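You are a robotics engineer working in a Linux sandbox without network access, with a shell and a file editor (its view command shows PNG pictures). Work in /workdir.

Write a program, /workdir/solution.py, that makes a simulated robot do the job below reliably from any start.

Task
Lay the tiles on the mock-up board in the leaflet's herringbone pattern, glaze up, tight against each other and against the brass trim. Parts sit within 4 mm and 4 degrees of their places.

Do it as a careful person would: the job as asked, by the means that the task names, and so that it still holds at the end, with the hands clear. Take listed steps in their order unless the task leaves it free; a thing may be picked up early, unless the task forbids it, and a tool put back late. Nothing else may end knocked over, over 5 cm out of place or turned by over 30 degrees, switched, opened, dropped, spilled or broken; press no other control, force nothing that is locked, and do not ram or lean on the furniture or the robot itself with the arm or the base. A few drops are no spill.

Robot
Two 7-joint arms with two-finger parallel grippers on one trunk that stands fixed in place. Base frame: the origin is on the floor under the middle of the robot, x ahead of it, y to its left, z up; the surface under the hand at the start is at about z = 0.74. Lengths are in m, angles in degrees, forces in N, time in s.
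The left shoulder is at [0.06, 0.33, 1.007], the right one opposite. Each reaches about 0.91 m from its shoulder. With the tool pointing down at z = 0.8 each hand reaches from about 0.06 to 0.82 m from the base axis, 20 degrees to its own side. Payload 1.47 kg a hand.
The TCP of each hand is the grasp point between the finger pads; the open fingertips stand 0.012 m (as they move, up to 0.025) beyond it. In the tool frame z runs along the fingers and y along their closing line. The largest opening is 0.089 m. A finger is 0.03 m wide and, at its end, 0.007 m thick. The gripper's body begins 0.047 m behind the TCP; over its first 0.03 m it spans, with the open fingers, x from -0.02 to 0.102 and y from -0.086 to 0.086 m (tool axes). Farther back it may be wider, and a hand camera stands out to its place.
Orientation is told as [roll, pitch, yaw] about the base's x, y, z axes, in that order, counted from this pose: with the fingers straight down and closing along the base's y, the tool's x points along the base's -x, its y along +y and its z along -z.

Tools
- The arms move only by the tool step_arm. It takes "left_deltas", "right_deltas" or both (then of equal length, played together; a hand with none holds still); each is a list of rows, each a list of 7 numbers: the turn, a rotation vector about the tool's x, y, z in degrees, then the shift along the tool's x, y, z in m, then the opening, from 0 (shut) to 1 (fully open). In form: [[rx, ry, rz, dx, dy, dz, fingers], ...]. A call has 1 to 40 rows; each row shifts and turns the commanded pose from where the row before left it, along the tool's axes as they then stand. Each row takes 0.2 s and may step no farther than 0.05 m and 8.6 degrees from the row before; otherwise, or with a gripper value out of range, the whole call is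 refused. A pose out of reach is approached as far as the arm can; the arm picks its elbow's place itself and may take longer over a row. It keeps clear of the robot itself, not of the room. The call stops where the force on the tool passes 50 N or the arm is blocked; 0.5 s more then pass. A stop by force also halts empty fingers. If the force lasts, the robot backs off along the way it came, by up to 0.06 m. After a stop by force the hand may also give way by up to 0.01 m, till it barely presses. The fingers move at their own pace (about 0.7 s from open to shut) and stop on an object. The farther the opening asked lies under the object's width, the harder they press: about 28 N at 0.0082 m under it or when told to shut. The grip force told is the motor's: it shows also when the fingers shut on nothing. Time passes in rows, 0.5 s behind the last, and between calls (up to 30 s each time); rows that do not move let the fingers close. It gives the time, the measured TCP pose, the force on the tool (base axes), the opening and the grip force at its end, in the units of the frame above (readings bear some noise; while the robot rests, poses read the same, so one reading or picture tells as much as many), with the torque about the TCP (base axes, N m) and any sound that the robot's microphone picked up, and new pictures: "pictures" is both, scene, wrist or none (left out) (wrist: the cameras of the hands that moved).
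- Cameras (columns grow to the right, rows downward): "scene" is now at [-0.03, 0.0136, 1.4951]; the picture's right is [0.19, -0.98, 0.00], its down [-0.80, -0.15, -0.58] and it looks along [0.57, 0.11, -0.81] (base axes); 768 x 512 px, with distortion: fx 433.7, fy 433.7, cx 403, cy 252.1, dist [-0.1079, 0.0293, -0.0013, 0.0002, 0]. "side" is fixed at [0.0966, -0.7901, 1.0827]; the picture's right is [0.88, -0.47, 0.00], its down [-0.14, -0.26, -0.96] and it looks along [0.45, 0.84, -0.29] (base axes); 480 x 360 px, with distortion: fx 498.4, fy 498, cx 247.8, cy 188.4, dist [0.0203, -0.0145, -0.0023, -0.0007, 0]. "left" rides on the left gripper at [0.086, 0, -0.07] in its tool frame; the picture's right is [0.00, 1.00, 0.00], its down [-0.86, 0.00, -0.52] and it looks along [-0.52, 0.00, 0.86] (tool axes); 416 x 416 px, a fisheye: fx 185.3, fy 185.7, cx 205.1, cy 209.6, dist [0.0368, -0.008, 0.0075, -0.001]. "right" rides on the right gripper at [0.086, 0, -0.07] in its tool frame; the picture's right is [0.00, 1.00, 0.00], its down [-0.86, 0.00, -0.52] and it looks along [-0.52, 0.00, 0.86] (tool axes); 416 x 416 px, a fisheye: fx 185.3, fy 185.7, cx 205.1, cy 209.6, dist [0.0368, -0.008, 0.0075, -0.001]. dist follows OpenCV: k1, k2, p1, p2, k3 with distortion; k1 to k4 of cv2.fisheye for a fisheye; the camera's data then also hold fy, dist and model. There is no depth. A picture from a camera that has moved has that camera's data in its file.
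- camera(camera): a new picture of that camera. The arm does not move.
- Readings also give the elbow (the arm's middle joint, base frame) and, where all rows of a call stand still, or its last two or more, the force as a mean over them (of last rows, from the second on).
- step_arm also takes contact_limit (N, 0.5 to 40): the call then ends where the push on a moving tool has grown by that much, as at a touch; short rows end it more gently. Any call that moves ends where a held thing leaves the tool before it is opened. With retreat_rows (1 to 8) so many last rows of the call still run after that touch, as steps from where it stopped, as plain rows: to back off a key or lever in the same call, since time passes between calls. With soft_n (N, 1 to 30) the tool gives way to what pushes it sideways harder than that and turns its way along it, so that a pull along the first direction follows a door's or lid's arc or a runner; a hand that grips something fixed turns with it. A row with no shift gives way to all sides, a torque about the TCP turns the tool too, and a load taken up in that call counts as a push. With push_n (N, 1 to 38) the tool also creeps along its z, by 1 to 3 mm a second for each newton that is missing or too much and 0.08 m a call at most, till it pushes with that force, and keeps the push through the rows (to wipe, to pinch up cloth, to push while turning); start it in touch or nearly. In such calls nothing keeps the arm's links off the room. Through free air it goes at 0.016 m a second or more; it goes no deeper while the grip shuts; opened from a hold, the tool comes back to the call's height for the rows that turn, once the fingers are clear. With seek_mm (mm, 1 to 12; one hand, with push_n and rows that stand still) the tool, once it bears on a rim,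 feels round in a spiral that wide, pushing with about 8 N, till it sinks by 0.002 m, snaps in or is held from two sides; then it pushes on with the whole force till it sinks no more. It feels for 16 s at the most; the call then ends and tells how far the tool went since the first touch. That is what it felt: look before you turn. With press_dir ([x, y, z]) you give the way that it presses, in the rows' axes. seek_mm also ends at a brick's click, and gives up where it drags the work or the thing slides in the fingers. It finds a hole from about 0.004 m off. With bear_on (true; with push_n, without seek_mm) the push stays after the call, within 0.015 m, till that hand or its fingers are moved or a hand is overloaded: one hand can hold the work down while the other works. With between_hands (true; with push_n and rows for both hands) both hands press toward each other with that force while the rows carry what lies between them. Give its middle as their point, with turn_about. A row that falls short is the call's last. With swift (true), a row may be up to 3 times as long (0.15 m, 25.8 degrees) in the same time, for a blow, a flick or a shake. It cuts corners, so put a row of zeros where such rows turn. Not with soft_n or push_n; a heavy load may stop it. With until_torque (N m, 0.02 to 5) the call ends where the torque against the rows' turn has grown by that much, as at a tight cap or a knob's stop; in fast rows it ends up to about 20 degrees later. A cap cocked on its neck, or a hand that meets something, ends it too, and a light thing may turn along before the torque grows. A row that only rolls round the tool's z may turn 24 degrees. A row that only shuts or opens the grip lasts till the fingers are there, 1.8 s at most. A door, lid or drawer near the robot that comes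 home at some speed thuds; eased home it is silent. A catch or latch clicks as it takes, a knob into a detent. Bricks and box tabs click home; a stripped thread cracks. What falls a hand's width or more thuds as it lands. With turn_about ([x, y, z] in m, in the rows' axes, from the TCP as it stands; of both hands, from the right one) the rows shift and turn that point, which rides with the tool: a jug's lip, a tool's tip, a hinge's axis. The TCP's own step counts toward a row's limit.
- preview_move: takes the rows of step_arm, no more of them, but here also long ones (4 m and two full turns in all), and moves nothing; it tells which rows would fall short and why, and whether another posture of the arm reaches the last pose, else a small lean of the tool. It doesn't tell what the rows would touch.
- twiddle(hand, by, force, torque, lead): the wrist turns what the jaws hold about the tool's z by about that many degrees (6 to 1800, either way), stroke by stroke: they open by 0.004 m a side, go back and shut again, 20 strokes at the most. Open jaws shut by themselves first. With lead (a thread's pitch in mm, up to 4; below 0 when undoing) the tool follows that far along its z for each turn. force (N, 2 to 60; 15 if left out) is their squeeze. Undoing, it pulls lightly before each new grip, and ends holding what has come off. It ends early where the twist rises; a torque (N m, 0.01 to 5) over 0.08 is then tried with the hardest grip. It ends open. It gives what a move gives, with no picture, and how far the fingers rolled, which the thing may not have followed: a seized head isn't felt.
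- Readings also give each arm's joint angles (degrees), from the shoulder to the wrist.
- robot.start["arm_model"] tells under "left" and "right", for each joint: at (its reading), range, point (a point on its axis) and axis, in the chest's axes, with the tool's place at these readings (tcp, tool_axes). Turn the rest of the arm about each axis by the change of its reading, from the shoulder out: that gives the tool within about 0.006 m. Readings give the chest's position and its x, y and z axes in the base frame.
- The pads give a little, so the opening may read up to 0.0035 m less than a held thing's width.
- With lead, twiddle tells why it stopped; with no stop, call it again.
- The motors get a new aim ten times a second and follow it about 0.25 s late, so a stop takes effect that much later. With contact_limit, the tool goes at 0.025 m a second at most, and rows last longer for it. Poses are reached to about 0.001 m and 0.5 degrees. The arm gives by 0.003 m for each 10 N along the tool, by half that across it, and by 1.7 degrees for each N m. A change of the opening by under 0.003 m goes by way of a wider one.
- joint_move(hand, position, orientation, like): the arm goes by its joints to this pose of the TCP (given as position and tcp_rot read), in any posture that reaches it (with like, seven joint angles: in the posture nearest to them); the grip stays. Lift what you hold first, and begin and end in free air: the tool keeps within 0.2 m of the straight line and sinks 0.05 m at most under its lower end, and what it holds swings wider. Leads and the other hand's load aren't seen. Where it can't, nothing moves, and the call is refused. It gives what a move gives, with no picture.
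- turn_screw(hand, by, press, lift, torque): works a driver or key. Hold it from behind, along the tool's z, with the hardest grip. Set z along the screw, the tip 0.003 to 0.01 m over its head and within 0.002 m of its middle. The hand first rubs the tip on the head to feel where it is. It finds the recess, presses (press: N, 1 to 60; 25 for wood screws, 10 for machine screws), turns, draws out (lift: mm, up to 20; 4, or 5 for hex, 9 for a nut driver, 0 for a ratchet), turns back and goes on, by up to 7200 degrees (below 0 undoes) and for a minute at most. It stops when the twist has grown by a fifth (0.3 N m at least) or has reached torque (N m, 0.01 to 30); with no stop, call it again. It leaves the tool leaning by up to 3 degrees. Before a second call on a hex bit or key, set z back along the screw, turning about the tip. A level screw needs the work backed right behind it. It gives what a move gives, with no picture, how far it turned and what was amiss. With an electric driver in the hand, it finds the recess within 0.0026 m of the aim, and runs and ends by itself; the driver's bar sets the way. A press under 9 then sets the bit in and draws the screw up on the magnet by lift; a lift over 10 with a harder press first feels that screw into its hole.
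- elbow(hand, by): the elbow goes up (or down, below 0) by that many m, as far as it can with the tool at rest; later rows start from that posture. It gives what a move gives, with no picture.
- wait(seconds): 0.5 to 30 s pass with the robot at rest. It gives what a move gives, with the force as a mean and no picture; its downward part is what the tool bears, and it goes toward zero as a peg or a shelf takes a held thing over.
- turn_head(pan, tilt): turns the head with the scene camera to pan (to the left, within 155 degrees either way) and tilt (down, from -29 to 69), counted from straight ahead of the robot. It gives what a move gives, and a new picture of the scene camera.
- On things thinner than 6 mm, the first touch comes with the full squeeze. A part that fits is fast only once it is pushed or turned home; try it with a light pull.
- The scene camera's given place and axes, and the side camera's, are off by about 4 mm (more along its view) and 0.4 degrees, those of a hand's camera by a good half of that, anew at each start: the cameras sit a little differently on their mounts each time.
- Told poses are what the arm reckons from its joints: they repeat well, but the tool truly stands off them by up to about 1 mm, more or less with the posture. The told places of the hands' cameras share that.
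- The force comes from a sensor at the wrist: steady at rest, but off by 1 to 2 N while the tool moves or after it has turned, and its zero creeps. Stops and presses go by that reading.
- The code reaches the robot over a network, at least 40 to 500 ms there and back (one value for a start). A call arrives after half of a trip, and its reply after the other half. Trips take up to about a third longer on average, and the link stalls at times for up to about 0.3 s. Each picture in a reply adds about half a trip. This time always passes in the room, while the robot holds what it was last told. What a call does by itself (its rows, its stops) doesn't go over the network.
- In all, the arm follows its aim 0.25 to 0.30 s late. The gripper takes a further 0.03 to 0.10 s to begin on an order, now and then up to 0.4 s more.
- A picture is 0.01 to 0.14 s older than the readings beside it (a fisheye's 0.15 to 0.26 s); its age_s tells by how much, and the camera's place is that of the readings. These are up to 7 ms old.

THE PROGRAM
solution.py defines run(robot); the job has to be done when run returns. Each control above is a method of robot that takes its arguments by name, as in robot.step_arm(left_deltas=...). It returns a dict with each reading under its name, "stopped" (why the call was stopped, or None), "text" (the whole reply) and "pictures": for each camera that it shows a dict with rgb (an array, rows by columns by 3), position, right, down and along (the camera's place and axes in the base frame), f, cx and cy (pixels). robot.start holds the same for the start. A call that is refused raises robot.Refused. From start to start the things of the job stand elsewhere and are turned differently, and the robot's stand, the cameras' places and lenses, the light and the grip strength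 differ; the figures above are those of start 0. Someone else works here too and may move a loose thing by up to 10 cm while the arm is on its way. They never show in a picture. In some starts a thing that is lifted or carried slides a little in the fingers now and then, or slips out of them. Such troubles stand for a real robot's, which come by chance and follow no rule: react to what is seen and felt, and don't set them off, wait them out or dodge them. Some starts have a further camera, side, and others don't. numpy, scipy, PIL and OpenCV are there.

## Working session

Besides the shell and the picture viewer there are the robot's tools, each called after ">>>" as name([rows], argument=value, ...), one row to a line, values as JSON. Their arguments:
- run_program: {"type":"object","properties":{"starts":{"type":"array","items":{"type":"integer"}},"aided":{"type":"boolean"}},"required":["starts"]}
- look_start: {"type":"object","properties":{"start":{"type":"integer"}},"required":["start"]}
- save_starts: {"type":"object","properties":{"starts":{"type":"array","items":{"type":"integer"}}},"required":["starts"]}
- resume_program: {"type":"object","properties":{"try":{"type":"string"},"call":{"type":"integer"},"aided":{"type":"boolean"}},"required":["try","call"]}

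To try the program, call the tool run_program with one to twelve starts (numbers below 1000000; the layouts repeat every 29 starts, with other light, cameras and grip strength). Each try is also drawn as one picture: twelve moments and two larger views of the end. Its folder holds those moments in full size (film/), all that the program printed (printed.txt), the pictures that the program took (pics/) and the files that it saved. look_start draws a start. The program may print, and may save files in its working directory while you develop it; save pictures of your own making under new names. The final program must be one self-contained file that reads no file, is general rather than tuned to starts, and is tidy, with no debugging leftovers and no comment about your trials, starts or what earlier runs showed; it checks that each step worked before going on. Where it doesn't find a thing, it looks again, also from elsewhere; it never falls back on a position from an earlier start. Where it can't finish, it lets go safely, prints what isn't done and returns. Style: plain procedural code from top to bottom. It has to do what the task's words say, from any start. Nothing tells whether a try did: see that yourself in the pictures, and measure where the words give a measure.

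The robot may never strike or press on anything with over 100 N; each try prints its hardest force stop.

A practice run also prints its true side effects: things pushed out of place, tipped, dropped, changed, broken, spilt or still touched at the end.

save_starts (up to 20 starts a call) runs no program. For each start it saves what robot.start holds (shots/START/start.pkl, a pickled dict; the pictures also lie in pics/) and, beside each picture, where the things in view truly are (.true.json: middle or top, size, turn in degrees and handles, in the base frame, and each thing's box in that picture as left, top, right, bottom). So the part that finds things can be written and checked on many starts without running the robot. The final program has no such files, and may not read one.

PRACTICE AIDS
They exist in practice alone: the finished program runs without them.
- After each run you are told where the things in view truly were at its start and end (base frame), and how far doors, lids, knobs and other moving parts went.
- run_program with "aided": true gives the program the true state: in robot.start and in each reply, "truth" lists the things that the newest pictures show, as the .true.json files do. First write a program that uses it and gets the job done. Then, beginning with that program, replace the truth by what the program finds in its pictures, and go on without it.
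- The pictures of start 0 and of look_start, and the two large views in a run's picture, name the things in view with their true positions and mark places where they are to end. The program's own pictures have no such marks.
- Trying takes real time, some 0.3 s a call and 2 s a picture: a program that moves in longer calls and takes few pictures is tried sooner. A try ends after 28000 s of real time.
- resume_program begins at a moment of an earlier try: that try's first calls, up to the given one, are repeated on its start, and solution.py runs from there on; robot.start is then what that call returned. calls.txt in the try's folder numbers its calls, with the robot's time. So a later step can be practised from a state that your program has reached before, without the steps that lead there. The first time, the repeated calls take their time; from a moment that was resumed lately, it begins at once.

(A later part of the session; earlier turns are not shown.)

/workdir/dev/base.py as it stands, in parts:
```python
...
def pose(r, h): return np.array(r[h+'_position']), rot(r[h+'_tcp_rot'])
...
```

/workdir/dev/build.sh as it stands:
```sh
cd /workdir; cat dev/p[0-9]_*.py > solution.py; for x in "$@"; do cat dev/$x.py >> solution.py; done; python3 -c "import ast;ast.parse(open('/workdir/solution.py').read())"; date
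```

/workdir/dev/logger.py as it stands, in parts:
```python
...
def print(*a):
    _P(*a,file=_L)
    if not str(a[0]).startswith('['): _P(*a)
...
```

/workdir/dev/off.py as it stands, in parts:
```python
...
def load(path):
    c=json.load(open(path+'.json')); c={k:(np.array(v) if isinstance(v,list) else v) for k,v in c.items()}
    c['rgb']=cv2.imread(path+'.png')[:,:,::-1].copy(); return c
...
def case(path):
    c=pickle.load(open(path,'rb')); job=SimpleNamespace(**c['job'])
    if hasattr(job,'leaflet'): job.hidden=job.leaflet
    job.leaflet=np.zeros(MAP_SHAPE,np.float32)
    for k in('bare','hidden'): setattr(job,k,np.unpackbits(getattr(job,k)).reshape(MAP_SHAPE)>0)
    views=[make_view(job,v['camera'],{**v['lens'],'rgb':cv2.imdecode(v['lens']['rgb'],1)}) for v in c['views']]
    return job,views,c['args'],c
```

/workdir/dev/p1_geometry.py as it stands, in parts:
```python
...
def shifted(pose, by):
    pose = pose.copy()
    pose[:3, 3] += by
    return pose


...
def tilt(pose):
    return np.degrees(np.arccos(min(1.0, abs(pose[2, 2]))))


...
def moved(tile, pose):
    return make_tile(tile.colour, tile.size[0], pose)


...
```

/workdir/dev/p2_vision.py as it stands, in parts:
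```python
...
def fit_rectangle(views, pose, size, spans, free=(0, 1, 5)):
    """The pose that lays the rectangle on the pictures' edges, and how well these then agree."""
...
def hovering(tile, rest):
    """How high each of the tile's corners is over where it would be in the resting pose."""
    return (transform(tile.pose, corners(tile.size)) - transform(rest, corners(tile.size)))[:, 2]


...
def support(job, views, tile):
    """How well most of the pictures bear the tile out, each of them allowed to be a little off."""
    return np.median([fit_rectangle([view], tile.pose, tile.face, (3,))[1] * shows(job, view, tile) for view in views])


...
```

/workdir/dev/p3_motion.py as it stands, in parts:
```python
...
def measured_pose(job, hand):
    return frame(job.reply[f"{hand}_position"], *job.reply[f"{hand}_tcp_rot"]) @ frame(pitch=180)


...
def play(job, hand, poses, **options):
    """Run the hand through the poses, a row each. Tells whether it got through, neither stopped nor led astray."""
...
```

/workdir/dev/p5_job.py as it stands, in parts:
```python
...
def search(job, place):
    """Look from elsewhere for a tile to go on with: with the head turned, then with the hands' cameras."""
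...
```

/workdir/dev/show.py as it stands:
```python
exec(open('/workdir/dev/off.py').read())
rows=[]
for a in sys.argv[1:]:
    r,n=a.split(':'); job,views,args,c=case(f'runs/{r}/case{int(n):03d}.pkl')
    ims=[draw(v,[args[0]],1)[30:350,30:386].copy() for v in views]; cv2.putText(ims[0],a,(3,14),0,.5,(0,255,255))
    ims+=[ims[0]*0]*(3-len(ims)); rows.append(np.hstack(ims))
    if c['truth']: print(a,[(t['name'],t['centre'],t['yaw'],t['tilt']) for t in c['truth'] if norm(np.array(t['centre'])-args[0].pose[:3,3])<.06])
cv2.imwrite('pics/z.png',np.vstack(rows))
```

```bash
cd /workdir && n=$(grep -n "did not go home" runs/014_start81/log.txt | cut -d: -f1); sed -n "$((n+8)),\$p" runs/014_start81/log.txt | grep -v "play:" | cut -c1-200 | sed 's/COUNT.*//' | head -32; grep -n "1\(22[0-9]\|24[0-9]\|25[0-3]\)\.[0-9] s" runs/014_start81/calls.txt | cut -d: -f2 | tr '\n' ';'; ls runs/014_start81/pics/*.png | xargs -n1 basename | sort -n | tail -28 | head -12 | tr '\n' ' '; python3 dev/show.py 014_start81:35 014_start81:37; python3 -c "
import cv2,numpy as np
a=cv2.imread('pics/z.png'); b=np.hstack([cv2.imread(f'runs/014_start81/pics/{n}_left.png')[30:350,30:386] for n in (518,519,520)])
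cv2.imwrite('pics/z.png',cv2.resize(np.vstack([a,b]),None,fx=1.4,fy=1.4,interpolation=cv2.INTER_CUBIC))"
```

```text
[1299.6] measure_tile: #37 green half tile [0.5368, 0.0759, 0.7681] yaw 0.5 tilt 0.0 | true green h d=[-6.2, -1.1, 0.1] yaw -90.0 tilt 0 a=0.72 off 4 gap [-0.5, 0.2, 0.0] cpu 3.8
[1311.1] take_stock: laid 14 loose 1 strays []
[1326.9] laid_tile: green half tile gap [0.7, 0.1] 0.1 a=0.69 | true green h d=[-0.5, -1.0, 0.1] yaw -90.0 tilt 0
[1326.9] laid_tile: white tile gap [0.3, 0.3] 0.3 a=0.99 | true white b d=[0.0, -0.8, 0.1] yaw -90.0 tilt 0
[1326.9] laid_tile: white tile gap [0.3, 0.3] 0.7 a=0.98 | true white b d=[-0.7, -1.2, 0.1] yaw -90.0 tilt 0
[1326.9] laid_tile: white half tile gap [0.5, 0.1] 0.1 a=0.99 | true white h d=[-0.6, -1.2, 0.1] yaw 0.0 tilt 0
[1326.9] laid_tile: green half tile gap [0.6, 0.0] 0.5 a=0.63 | true green h d=[-0.4, -1.1, 0.1] yaw 180.0 tilt 0
[1326.9] laid_tile: green tile gap [1.1, 0.1] 0.2 a=0.81 | true green b d=[-0.1, -0.8, 0.1] yaw 0.0 tilt 0
[1326.9] laid_tile: green tile gap [-0.4, 0.2] 0.8 a=0.72 | true green b d=[0.1, -0.6, 0.1] yaw 0.0 tilt 0
[1326.9] laid_tile: green tile gap [0.3, 0.8] 0.5 a=0.68 | true green b d=[0.2, -0.9, 0.1] yaw -180.0 tilt 0
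[1326.9] laid_tile: green half tile gap [-0.1, 1.6] 0.3 a=0.70 | true green h d=[0.5, -2.3, 0.1] yaw 0.0 tilt 0
[1326.9] laid_tile: white half tile gap [0.3, 0.8] 0.1 a=0.99 | true white h d=[0.2, -1.2, 0.1] yaw -90.0 tilt 0
[1326.9] laid_tile: white tile gap [0.5, 0.9] 0.5 a=0.99 | true white b d=[-0.8, -1.5, 0.1] yaw 90.0 tilt 0
[1326.9] laid_tile: white tile gap [1.1, 1.8] 0.2 a=0.58 | true white b d=[-0.1, -1.8, -5.9] yaw 90.0 tilt 14
[1326.9] laid_tile: white tile gap [2.3, 0.1] 0.5 a=0.98 | true white b d=[-1.1, -0.4, 0.1] yaw -90.0 tilt 0
[1336.5] laid_tile: white tile gap [2.4, -0.2] 0.3 a=0.97 | true white b d=[-1.2, -0.2, 0.1] yaw -90.0 tilt 0
[1336.5] plan_push:   left lean 0 dist 0.008
[1336.5] plan_push:   left lean 0 dist 0.008
[1340.9] feel:   dir [-0.0, -0.0, -1.0] left -0.0 False
[1343.7] feel:   dir [1.0, 0.0, 0.0] left -0.8 True
[1345.4] plan_push: None
[1345.4] laid_tile: None
[1354.9] laid_tile: green half tile gap [-0.3, -0.3] 1.2 a=0.81 | true green h d=[-6.4, -0.6, 0.1] yaw -90.0 tilt 0
[1354.9] choose: green tile [0.2845, 0.372, 0.7501] yaw 12.7 tilt 0.0 
[1358.2] confirm_tile: #39 green tile [0.286, 0.3729, 0.7501] yaw 11.8 tilt 0.0 | true green b d=[1.0, -0.1, 0.1] yaw -168.0 tilt 0 a=0.94 off 2
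[1358.2] carry: left lean 10 open 0.07 spot [0.546 0.011 0.768] cost 2.6
[1362.9] feel:   dir [-0.0, -0.0, -1.0] left -0.7 False
[] fit_rectangle: in hand [-1.4  0.   0.1] 0.3 deg, agree 0.58
[1373.2] feel:   dir [-0.0, -0.0, -1.0] left -1.0 True
[1376.4] confirm_tile: #39 green tile [0.5464, 0.0113, 0.7681] yaw -0.6 tilt 0.0 | true green b d=[0.4, -0.7, 0.1] yaw 180.0 tilt 0 a=0.83 off 0 gap [14.9, 15.1, 0.0]
[1376.4] plan_push:   left lean 0 dist 0.021
[1380.4] feel:   dir [-0.0, -0.0, -1.0] left -0.2 False
406 1220.0 s step_arm;407 1222.0 s step_arm;408 1224.2 s step_arm;409 1228.1 s step_arm;410 1229.9 s step_arm;414 1241.2 s step_arm;415 1242.9 s step_arm;416 1245.8 s step_arm;417 1249.5 s step_arm;418 1253.2 s step_arm;465_right.png 466_right.png 471_scene.png 472_right.png 475_left.png 476_left.png 477_left.png 480_scene.png 481_left.png 482_left.png 483_left.png 484_left.png 014_start81:35 [('white backsplash tile', [0.585, 0.101, 0.769], 90.0, 14), ('green half tile', [0.543, 0.077, 0.763], -90.0, 0)]
014_start81:37 [('white backsplash tile', [0.585, 0.101, 0.769], 90.0, 14), ('green half tile', [0.543, 0.077, 0.763], -90.0, 0)]
```

View /workdir/pics/z.png

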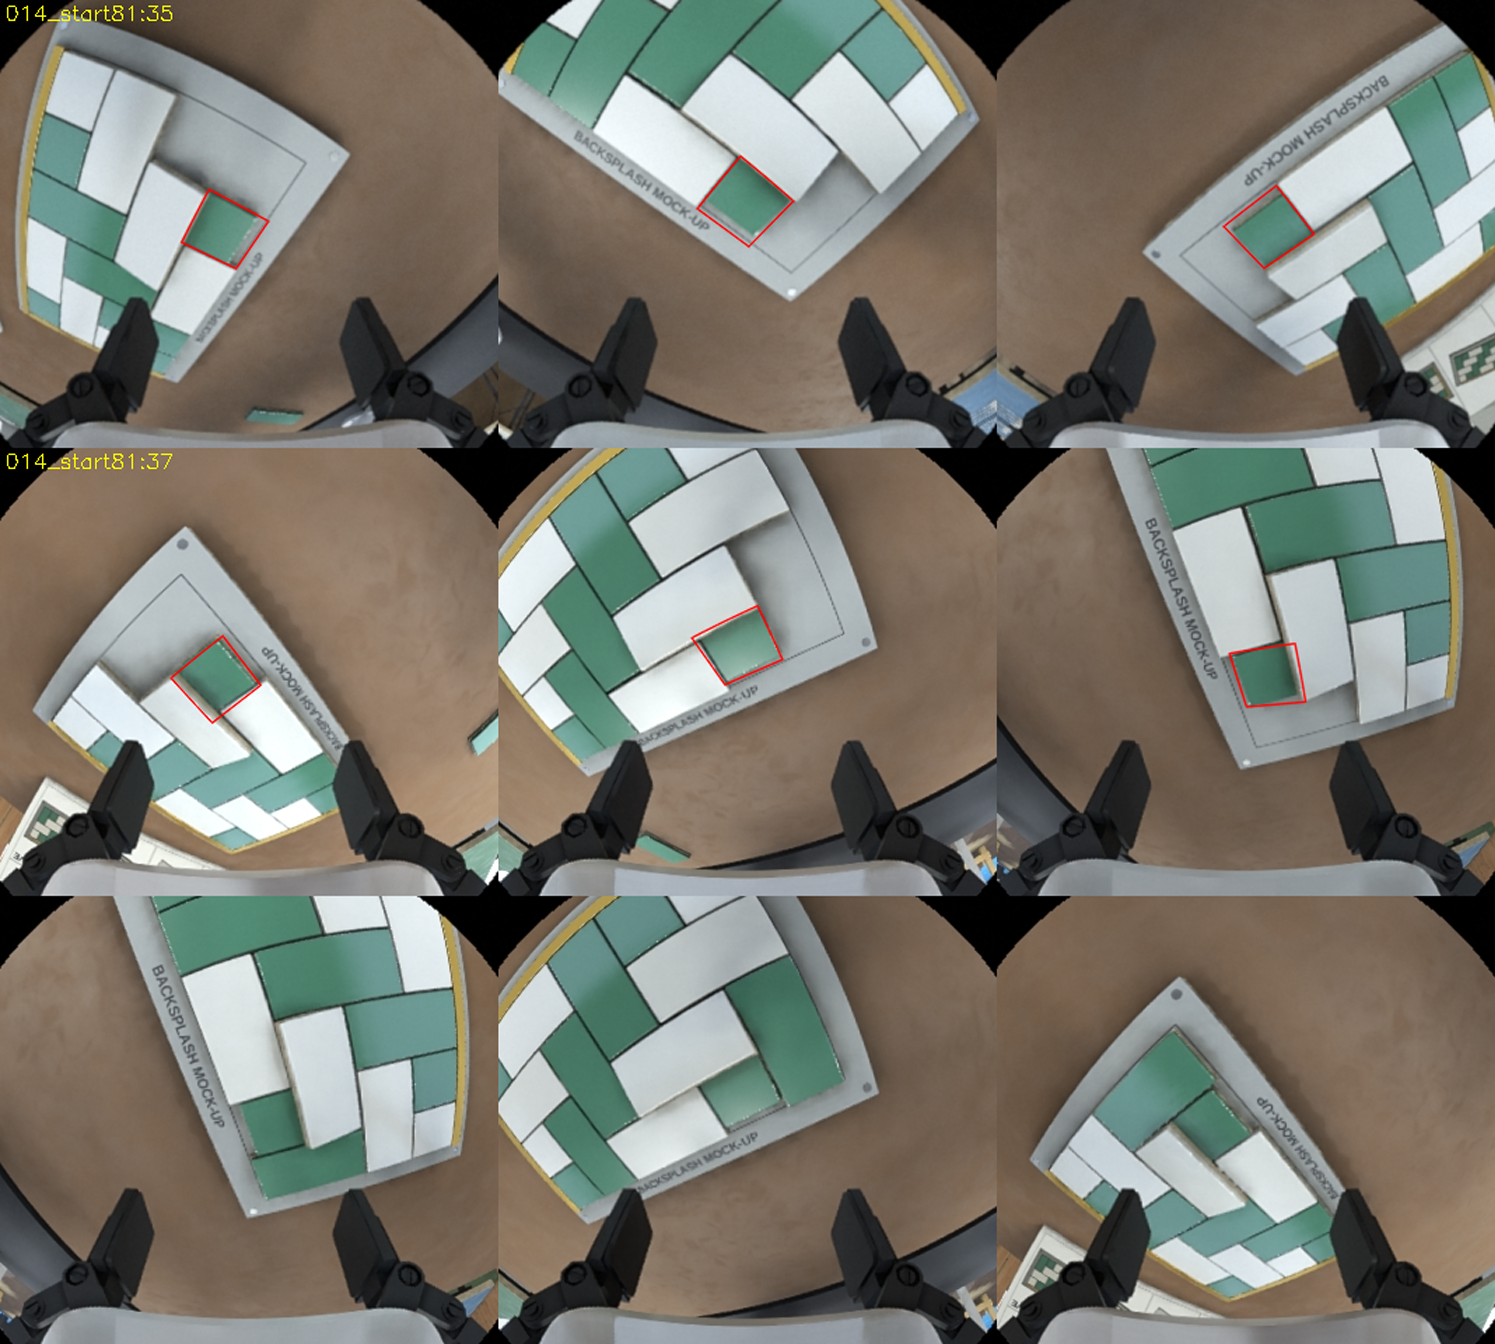

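```bash
cd /workdir && python3 - <<'E'
import pickle,re,glob,numpy as np
for n in(33,34):
    c=pickle.load(open(f'runs/014_start81/case0{n}.pkl','rb')); print(c['t'],[(t['name'][:7],t['centre'],t['yaw'],t['tilt']) for t in c['truth'] if abs(t['centre'][1]-.08)<.08])
L=[]
for f in glob.glob('runs/0*/log.txt'):
    for l in open(f):
        m=re.search(r'feel: +dir \[(.*?)\] left (\S+) (\w+)',l)
        if m and abs(eval(m.group(1))[2])<.1: L.append((float(m.group(2)),m.group(3),f[5:16],l[:8]))
print(len(L)); print(np.percentile([x[0] for x in L if x[1]=='True'],[0,.5,2,10,50,90,98,99.5,100]))
print([x for x in L if x[0]<-4.2 or (x[0]>2.5)])
E
cat > dev/probe2.py <<'E'

def run(robot):
    R=robot.start
    job=SimpleNamespace(robot=robot,reply=R,aim={},opening={'right':0.0})
    job.aim['right']=measured_pose(job,'right')
    d=np.array([1.,0,0]); s=job.aim['right']
    def rep(): print(job.reply['right_position'],job.reply['right_contact_force'],job.reply['stopped'] and 'stop',[(t['name'][:7],t['centre'],t['yaw'],t['tilt']) for t in job.reply['truth'] if abs(t['centre'][1]-.08)<.04 and t['centre'][0]<.6])
    play(job,'right',[shifted(s,m*d) for m in np.linspace(0.002,0.0165,7)]); rep()
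    for m in np.arange(0.0178,0.026,0.0013):
        play(job,'right',[shifted(s,m*d)]); rep()
E
bash dev/build.sh probe2
```

```text
1220.0 [('green h', [0.685, 0.077, 0.763], 0.0, 0), ('white b', [0.636, 0.052, 0.763], 90.0, 0), ('white h', [0.685, 0.027, 0.763], -90.0, 0), ('white b', [0.585, 0.101, 0.768], 91.0, 12), ('white b', [0.535, 0.151, 0.763], -90.0, 0), ('green h', [0.521, 0.062, 0.763], -90.0, 0), ('green b', [0.66, 0.126, 0.763], -180.0, 0)]
1242.9 [('green h', [0.685, 0.077, 0.763], 0.0, 0), ('white b', [0.636, 0.052, 0.763], 90.0, 0), ('white h', [0.685, 0.027, 0.763], -90.0, 0), ('white b', [0.585, 0.101, 0.769], 90.0, 14), ('white b', [0.535, 0.151, 0.763], -90.0, 0), ('green h', [0.543, 0.077, 0.763], -90.0, 0), ('green b', [0.66, 0.126, 0.763], -180.0, 0)]
862
[-2.7   -2.5   -2.2   -1.6   -0.9    0.6    7.692 10.364 14.6  ]
[(5.8, 'True', '014_start79', '[909.6] '), (10.9, 'True', '014_start81', '[532.0] '), (-6.8, 'False', '014_start81', '[1228.1]'), (3.2, 'True', '013_start80', '[368.2] '), (3.2, 'True', '013_start80', '[685.0] '), (5.6, 'True', '009_start3/', '[438.3] '), (6.7, 'True', '009_start3/', '[449.1] '), (7.5, 'True', '012_start73', '[136.4] '), (9.5, 'True', '012_start73', '[186.6] '), (7.8, 'True', '012_start73', '[620.4] '), (9.2, 'True', '011_start28', '[447.2] '), (4.5, 'True', '011_start28', '[1258.8]'), (10.4, 'True', '011_start28', '[1360.3]'), (4.6, 'True', '011_start28', '[1362.0]'), (6.5, 'True', '011_start6/', '[679.2] '), (3.4, 'True', '011_start6/', '[1280.6]'), (8.7, 'True', '011_start6/', '[1291.5]'), (8.1, 'True', '009_start9/', '[128.9] '), (5.2, 'True', '009_start9/', '[461.1] '), (5.7, 'True', '009_start9/', '[512.2] '), (5.8, 'True', '009_start9/', '[513.8] '), (5.9, 'True', '009_start9/', '[515.4] '), (10.0, 'True',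 '009_start9/', '[528.0] '), (8.7, 'True', '009_start9/', '[529.1] '), (8.9, 'True', '009_start9/', '[588.9] '), (3.4, 'True', '009_start9/', '[851.9] '), (3.1, 'True', '012_start68', '[459.8] '), (4.2, 'True', '012_start68', '[603.2] '), (6.2, 'True', '009_start8/', '[484.2] '), (8.3, 'True', '009_start8/', '[740.1] '), (5.9, 'True', '012_start59', '[501.8] '), (14.0, 'True', '014_start80', '[612.4] '), (3.2, 'True', '009_start34', '[480.0] '), (4.3, 'True', '012_start74', '[371.0] '), (2.9, 'True', '012_start74', '[372.3] '), (6.9, 'True', '012_start74', '[383.4] '), (14.6, 'True', '012_start74', '[650.8] '), (8.7, 'True', '012_start74', '[822.8] '), (7.8, 'True', '012_start74', '[834.3] '), (7.1, 'True', '011_start4/', '[437.0] '), (5.9, 'True', '011_start4/', '[899.2] '), (8.5, 'True', '012_start75', '[459.2] '), (11.4, 'True', '012_start70', '[485.6] '), (3.8, 'True', '012_start70', '[710.5] '), (2.8, 'True', '009_start6/', '[614.0] '), (2.8, 'True', '012_start71', '[690.8] ')]
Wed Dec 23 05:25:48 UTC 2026
```

>>> resume_program(try="014_start81", call=408, aided=true)

```text
start 81: the program ran to its end; ended at 1227 s after 8 calls; force stops 0; side effects: bs tile13 is still touched; picture: runs/015_start81/film.png
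truly, at the start (base frame, m): green half tile middle [0.667, -0.342, 0.745], turned 32.0 degrees; white backsplash tile middle [0.657, 0.408, 0.745], turned -80.0 degrees; white backsplash tile middle [0.794, -0.061, 0.745], turned -37.0 degrees; white half tile middle [0.396, 0.019, 0.745], turned -31.0 degrees; green half tile middle [0.752, 0.41, 0.745], turned -99.0 degrees; green backsplash tile middle [0.434, 0.589, 0.745], turned 14.0 degrees; green backsplash tile middle [0.682, -0.111, 0.745], turned -84.0 degrees; green backsplash tile middle [0.285, 0.373, 0.745], turned -168.0 degrees; green half tile middle [0.449, 0.48, 0.745], turned -120.0 degrees; white half tile middle [0.683, -0.238, 0.745], turned -102.0 degrees; white backsplash tile middle [0.573, -0.099, 0.745], turned -97.0 degrees; white backsplash tile middle [0.822, 0.574, 0.745], turned 136.0 degrees; white backsplash tile middle [0.561, 0.397, 0.745], turned -88.0 degrees; green half tile middle [0.487, -0.177, 0.745], turned -81.0 degrees; green backsplash tile middle [0.691, 0.548, 0.745], turned -136.0 degrees
truly, at the end (base frame, m): green half tile middle [0.685, 0.077, 0.763], turned 0.0 degrees; white backsplash tile middle [0.685, 0.201, 0.763], turned -90.0 degrees; white backsplash tile middle [0.636, 0.052, 0.763], turned 90.0 degrees; white half tile middle [0.586, 0.276, 0.763], turned 0.0 degrees; green half tile middle [0.536, 0.276, 0.763], turned 180.0 degrees; green backsplash tile middle [0.561, 0.226, 0.763], turned 0.0 degrees; green backsplash tile middle [0.611, 0.176, 0.763], turned 0.0 degrees; green backsplash tile middle [0.285, 0.373, 0.745], turned -168.0 degrees; green half tile middle [0.685, 0.276, 0.763], turned -90.0 degrees; white half tile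 middle [0.685, 0.027, 0.763], turned -90.0 degrees; white backsplash tile middle [0.636, 0.251, 0.763], turned -90.0 degrees; white backsplash tile middle [0.585, 0.101, 0.769], turned 90.0 degrees; white backsplash tile middle [0.535, 0.151, 0.763], turned -90.0 degrees; green half tile middle [0.546, 0.056, 0.763], turned -91.0 degrees; green backsplash tile middle [0.66, 0.126, 0.763], turned -180.0 degrees
[0.506, 0.0607, 0.7867] [-0.2, 0.1, -0.2] None [('white b', [0.585, 0.101, 0.768], 91.0, 12), ('green h', [0.538, 0.056, 0.763], -91.0, 0)]
[0.5071, 0.0613, 0.7873] [-0.5, 0.0, 0.3] None [('white b', [0.585, 0.101, 0.768], 91.0, 12), ('green h', [0.538, 0.056, 0.763], -91.0, 0)]
[0.5089, 0.0606, 0.7873] [-0.4, 0.2, 0.1] None [('white b', [0.585, 0.101, 0.768], 90.0, 13), ('green h', [0.54, 0.056, 0.763], -91.0, 0)]
[0.5097, 0.0611, 0.7873] [-0.5, -0.1, 0.3] None [('white b', [0.585, 0.101, 0.769], 90.0, 13), ('green h', [0.541, 0.056, 0.763], -91.0, 0)]
[0.5107, 0.0611, 0.7875] [-0.4, -0.2, 0.3] None [('white b', [0.585, 0.101, 0.769], 90.0, 14), ('green h', [0.542, 0.056, 0.763], -91.0, 0)]
[0.5127, 0.0602, 0.7865] [-0.7, -0.1, 0.2] None [('white b', [0.585, 0.101, 0.769], 90.0, 14), ('green h', [0.544, 0.056, 0.763], -90.0, 0)]
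[0.5135, 0.0605, 0.7876] [-0.3, 0.1, 0.1] None [('white b', [0.585, 0.101, 0.769], 90.0, 15), ('green h', [0.545, 0.056, 0.763], -91.0, 0)]
[0.5144, 0.0608, 0.7867] [-0.8, 0.0, -0.1] None [('white b', [0.585, 0.101, 0.769], 90.0, 15), ('green h', [0.546, 0.056, 0.763], -91.0, 0)]
```

```bash
cd /workdir && F=$(ls runs/014_start81/pics/*.png | xargs -n1 basename | sort -n | awk -F_ '$1>432 && $1<462' | tr '\n' ' '); echo $F; python3 -c "
import cv2,numpy as np
I=[]
for f in '$F'.split()[-6:]:
    im=cv2.imread('runs/014_start81/pics/'+f); im=im[150:310,320:480] if 'scene' in f else im[50:350,58:358]
    im=cv2.resize(im,(520,520),interpolation=cv2.INTER_CUBIC); cv2.putText(im,f,(3,18),0,.6,(0,255,255)); I.append(im)
cv2.imwrite('pics/z.png',np.vstack([np.hstack(I[:3]),np.hstack(I[3:])]))"
```

```text
433_left.png 442_left.png 445_scene.png 446_right.png 450_right.png 451_right.png 454_right.png
```

View /workdir/pics/z.png

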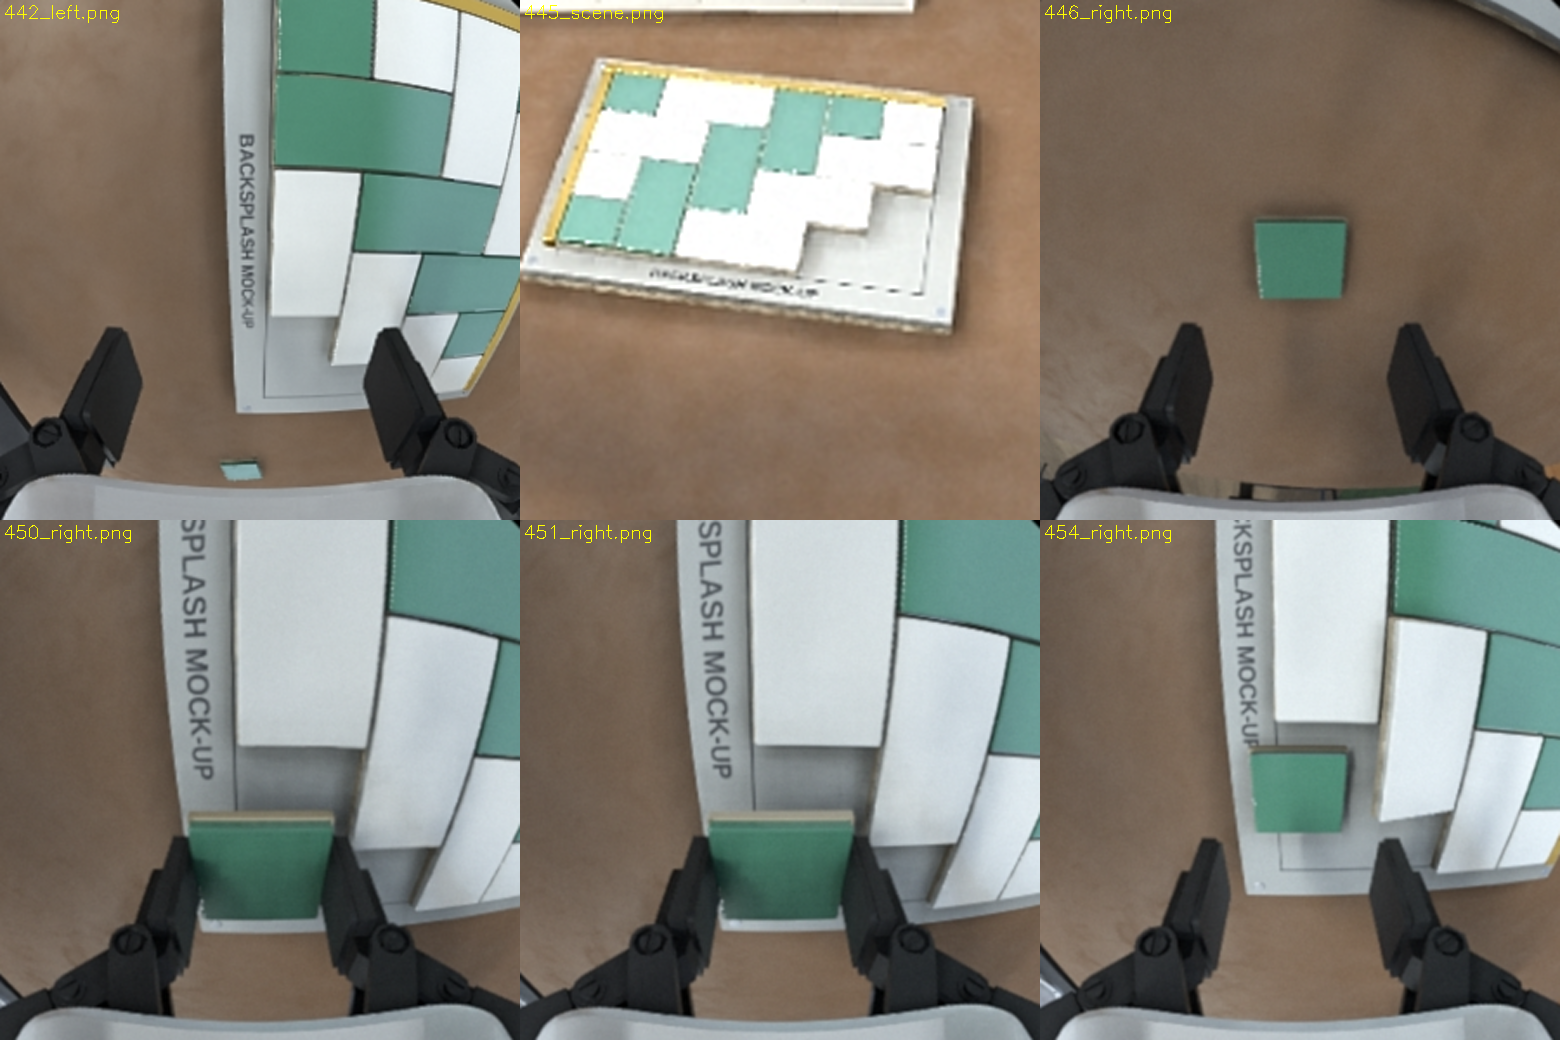

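```bash
cd /workdir && python3 - <<'E'
import re,glob,numpy as np,cv2
L=[]
for f in glob.glob('runs/0*/log.txt'):
    prev=None
    for l in open(f):
        m=re.search(r'play: +(\w) n=(\d+) (\[.*?\]) e=(\[.*?\]) F=(\[.*?\]) w=(\S+)',l)
        if m:
            cur=(np.array(eval(m.group(3))),np.array(eval(m.group(5))),float(m.group(6)))
            if prev and m.group(2)=='1' and abs(prev[2]-.0497)<.002 and abs(cur[2]-.056)<.002: L.append((np.linalg.norm((cur[1]-prev[1])[:2]),np.round((cur[0]-prev[0])*1e3,1).tolist(),f[5:16],l[:8]))
            prev=cur
L.sort(reverse=True); print(len(L)); [print(x) for x in L[:14]]
print(np.percentile([x[0] for x in L],[50,90,95,99]))
ims=[cv2.imread(f) for f in sorted(glob.glob('runs/010_start0/prof_0_*.png'))]
cv2.imwrite('pics/z.png',np.hstack([cv2.resize(i[215:295,60:200],None,fx=5,fy=5,interpolation=cv2.INTER_CUBIC) for i in (ims[0],ims[2])]))
E
```

```text
430
(np.float64(2.7459060435491964), [-0.5, -0.4, -0.5], '013_start80', '[458.5] ')
(np.float64(2.701851217221259), [-0.2, -1.2, -0.4], '012_start71', '[512.5] ')
(np.float64(2.692582403567252), [0.4, -0.8, -0.2], '011_start28', '[1352.7]')
(np.float64(2.6832815729997477), [-0.3, -0.7, -0.1], '011_start6/', '[712.2] ')
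(np.float64(2.6476404589747453), [-0.9, -0.4, -1.0], '013_start80', '[346.1] ')
(np.float64(2.6076809620810595), [-0.6, 0.5, -0.2], '012_start74', '[632.3] ')
(np.float64(2.6076809620810595), [-0.8, 0.1, -0.3], '009_start6/', '[175.2] ')
(np.float64(2.596150997149434), [-0.1, -0.8, -0.6], '012_start59', '[480.9] ')
(np.float64(2.570992026436488), [0.2, -1.2, -0.3], '009_start3/', '[804.1] ')
(np.float64(2.5059928172283334), [-0.7, -0.6, -0.4], '012_start68', '[595.9] ')
(np.float64(2.5019992006393608), [-0.5, 0.0, -0.3], '009_start9/', '[224.8] ')
(np.float64(2.5), [-0.6, 0.1, -0.7], '012_start69', '[98.0] p')
(np.float64(2.5), [-0.8, -0.1, -0.3], '009_start3/', '[279.8] ')
(np.float64(2.4186773244895647), [-1.0, -0.1, -0.4], '014_start81', '[241.9] ')
[0.28284271 1.90341651 2.3057514  2.6360522 ]
```

View /workdir/pics/z.png

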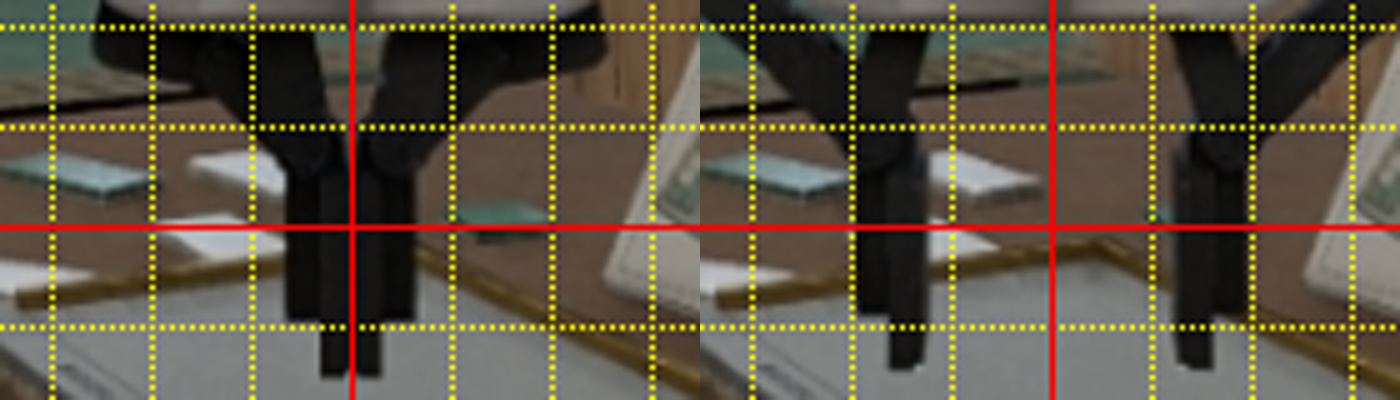

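```bash
cd /workdir && cat > dev/t35.py <<'E'
exec(open('dev/off.py').read())
R=[]
for f in sorted(glob.glob('runs/01[1-4]*/case*.pkl'))[int(sys.argv[1])::2]:
    if pickle.load(open(f,'rb'))['kind']!='laid': continue
    job,views,args,c=case(f)
    for i,p in enumerate(job.places[:job.laid]):
        flat=moved(p,fit_rectangle(views,p.pose,p.face,(6,4,3))[0])
        t=moved(p,fit_rectangle(views,flat.pose,p.face,(7,4,3),range(6))[0])
        T=min(c['truth'],key=lambda b:norm(np.array(b['centre'])-p.pose[:3,3]))
        R.append((f[5:],i,p.name,T['tilt'],round(tilt(t.pose),1),round(1e3*hovering(t,flat.pose).max(),1),round(1e3*hovering(t,flat.pose).min(),1),round(support(job,views,flat),2),round(support(job,views,t),2)))
pickle.dump(R,open(f'dev/r{sys.argv[1]}.pkl','wb'))
E
for i in 0 1; do OMP_NUM_THREADS=1 python3 dev/t35.py $i & done; wait; python3 -c "
import pickle,numpy as np
R=sum((pickle.load(open(f'dev/r{i}.pkl','rb')) for i in(0,1)),[]); print(len(R),np.percentile([r[4] for r in R],[50,90,99]),np.percentile([r[5] for r in R],[50,90,99]))
for r in sorted(R,key=lambda r:-r[5])[:14]+[r for r in R if r[3]>2]: print(*r)"
```

```text
Traceback (most recent call last):
  File "/workdir/dev/t35.py", line 9, in <module>
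    T=min(c['truth'],key=lambda b:norm(np.array(b['centre'])-p.pose[:3,3]))
ValueError: min() iterable argument is empty
Traceback (most recent call last):
  File "<string>", line 3, in <module>
    R=sum((pickle.load(open(f'dev/r{i}.pkl','rb')) for i in(0,1)),[]); print(len(R),np.percentile([r[4] for r in R],[50,90,99]),np.percentile([r[5] for r in R],[50,90,99]))
  File "<string>", line 3, in <genexpr>
    R=sum((pickle.load(open(f'dev/r{i}.pkl','rb')) for i in(0,1)),[]); print(len(R),np.percentile([r[4] for r in R],[50,90,99]),np.percentile([r[5] for r in R],[50,90,99]))
                       ~~~~^^^^^^^^^^^^^^^^^^^^^^
FileNotFoundError: [Errno 2] No such file or directory: 'dev/r0.pkl'
```

```bash
cd /workdir && sed -i "s/-p.pose\[:3,3\]))$/-p.pose[:3,3]),default={'tilt':-1})/" dev/t35.py; OMP_NUM_THREADS=1 python3 dev/t35.py 0; python3 -c "
import pickle,numpy as np
R=sum((pickle.load(open(f'dev/r{i}.pkl','rb')) for i in(0,1)),[]); print(len(R),np.percentile([r[4] for r in R],[50,90,99]),np.percentile([r[5] for r in R],[50,90,99]))
for r in sorted(R,key=lambda r:-r[5])[:14]+[r for r in R if r[3]>2]: print(*r)"
```

```text
439 [1.7   4.8   8.686] [1.3   5.02  8.062]
014_start81/case038.pkl 11 white tile 14 11.2 11.0 -0.3 0.58 0.92
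014_start81/case041.pkl 11 white tile 14 11.9 10.3 -1.9 0.66 0.94
011_start19/case067.pkl 7 green tile 0 3.3 8.7 2.8 0.57 0.87
011_start19/case067.pkl 8 green half tile 0 5.9 8.6 3.1 0.66 0.96
014_start81/case038.pkl 13 green half tile 0 18.2 8.1 -10.6 0.31 0.74
014_start81/case041.pkl 13 green half tile 0 18.4 8.0 -10.1 0.32 0.75
011_start19/case067.pkl 0 green half tile 0 4.7 7.8 2.5 0.56 0.82
011_start19/case058.pkl 7 green tile 0 3.2 7.7 2.0 0.58 0.86
011_start19/case067.pkl 4 green half tile 0 5.2 7.4 2.3 0.89 0.93
012_start59/case042.pkl 0 green half tile 0 8.3 7.0 -2.8 0.54 0.69
011_start19/case067.pkl 6 green tile 0 2.7 6.8 2.0 0.47 0.73
011_start19/case058.pkl 4 green half tile 0 4.6 6.8 1.1 0.91 0.88
011_start19/case058.pkl 5 green tile 0 4.2 6.8 -0.8 0.78 0.8
012_start74/case036.pkl 8 green half tile 0 6.6 6.8 -1.3 0.72 0.89
014_start81/case041.pkl 11 white tile 14 11.9 10.3 -1.9 0.66 0.94
014_start81/case038.pkl 11 white tile 14 11.2 11.0 -0.3 0.58 0.92
```

```bash
cd /workdir && python3 -c "
import pickle,numpy as np
R=sum((pickle.load(open(f'dev/r{i}.pkl','rb')) for i in(0,1)),[])
for r in sorted(R,key=lambda r:r[7]-r[8]):
    if r[5]-r[6]>7 and r[8]-r[7]>.08: print(*r)"
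```

```text
014_start81/case041.pkl 13 green half tile 0 18.4 8.0 -10.1 0.32 0.75
014_start81/case038.pkl 13 green half tile 0 18.2 8.1 -10.6 0.31 0.74
014_start81/case038.pkl 11 white tile 14 11.2 11.0 -0.3 0.58 0.92
011_start4/case048.pkl 7 green tile 0 4.8 4.0 -5.1 0.46 0.75
014_start81/case041.pkl 11 white tile 14 11.9 10.3 -1.9 0.66 0.94
012_start69/case036.pkl 8 green half tile 0 8.0 6.5 -2.8 0.54 0.82
011_start4/case049.pkl 7 green tile 0 4.8 4.2 -5.0 0.53 0.8
013_start76/case040.pkl 0 green half tile 0 8.8 6.4 -4.3 0.52 0.73
012_start73/case021.pkl 7 green tile 0 4.8 5.1 -4.3 0.61 0.81
011_start28/case053.pkl 7 green tile 0 4.8 4.8 -4.0 0.58 0.76
012_start74/case042.pkl 0 green half tile 0 7.3 -0.3 -7.8 0.67 0.85
014_start80/case039.pkl 0 green half tile -1 7.2 4.4 -3.7 0.61 0.78
012_start74/case036.pkl 8 green half tile 0 6.6 6.8 -1.3 0.72 0.89
014_start80/case039.pkl 7 green tile -1 4.2 4.1 -4.0 0.62 0.78
012_start69/case036.pkl 0 green half tile 0 8.3 4.3 -5.4 0.62 0.77
014_start80/case050.pkl 7 green tile 0 4.0 3.2 -4.6 0.62 0.77
012_start59/case042.pkl 0 green half tile 0 8.3 7.0 -2.8 0.54 0.69
012_start74/case042.pkl 8 green half tile 0 6.8 2.8 -4.6 0.69 0.83
011_start4/case048.pkl 0 green half tile 0 6.7 6.2 -1.5 0.61 0.74
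011_start28/case053.pkl 0 green half tile 0 8.4 3.4 -4.2 0.6 0.72
012_start72/case039.pkl 5 green tile 0 4.3 6.0 -2.1 0.81 0.93
011_start4/case031.pkl 0 green half tile 0 6.8 5.7 -2.4 0.7 0.81
011_start4/case049.pkl 0 green half tile 0 6.8 2.8 -5.1 0.64 0.74
014_start80/case050.pkl 13 green half tile 0 7.1 -0.6 -9.0 0.69 0.77
```

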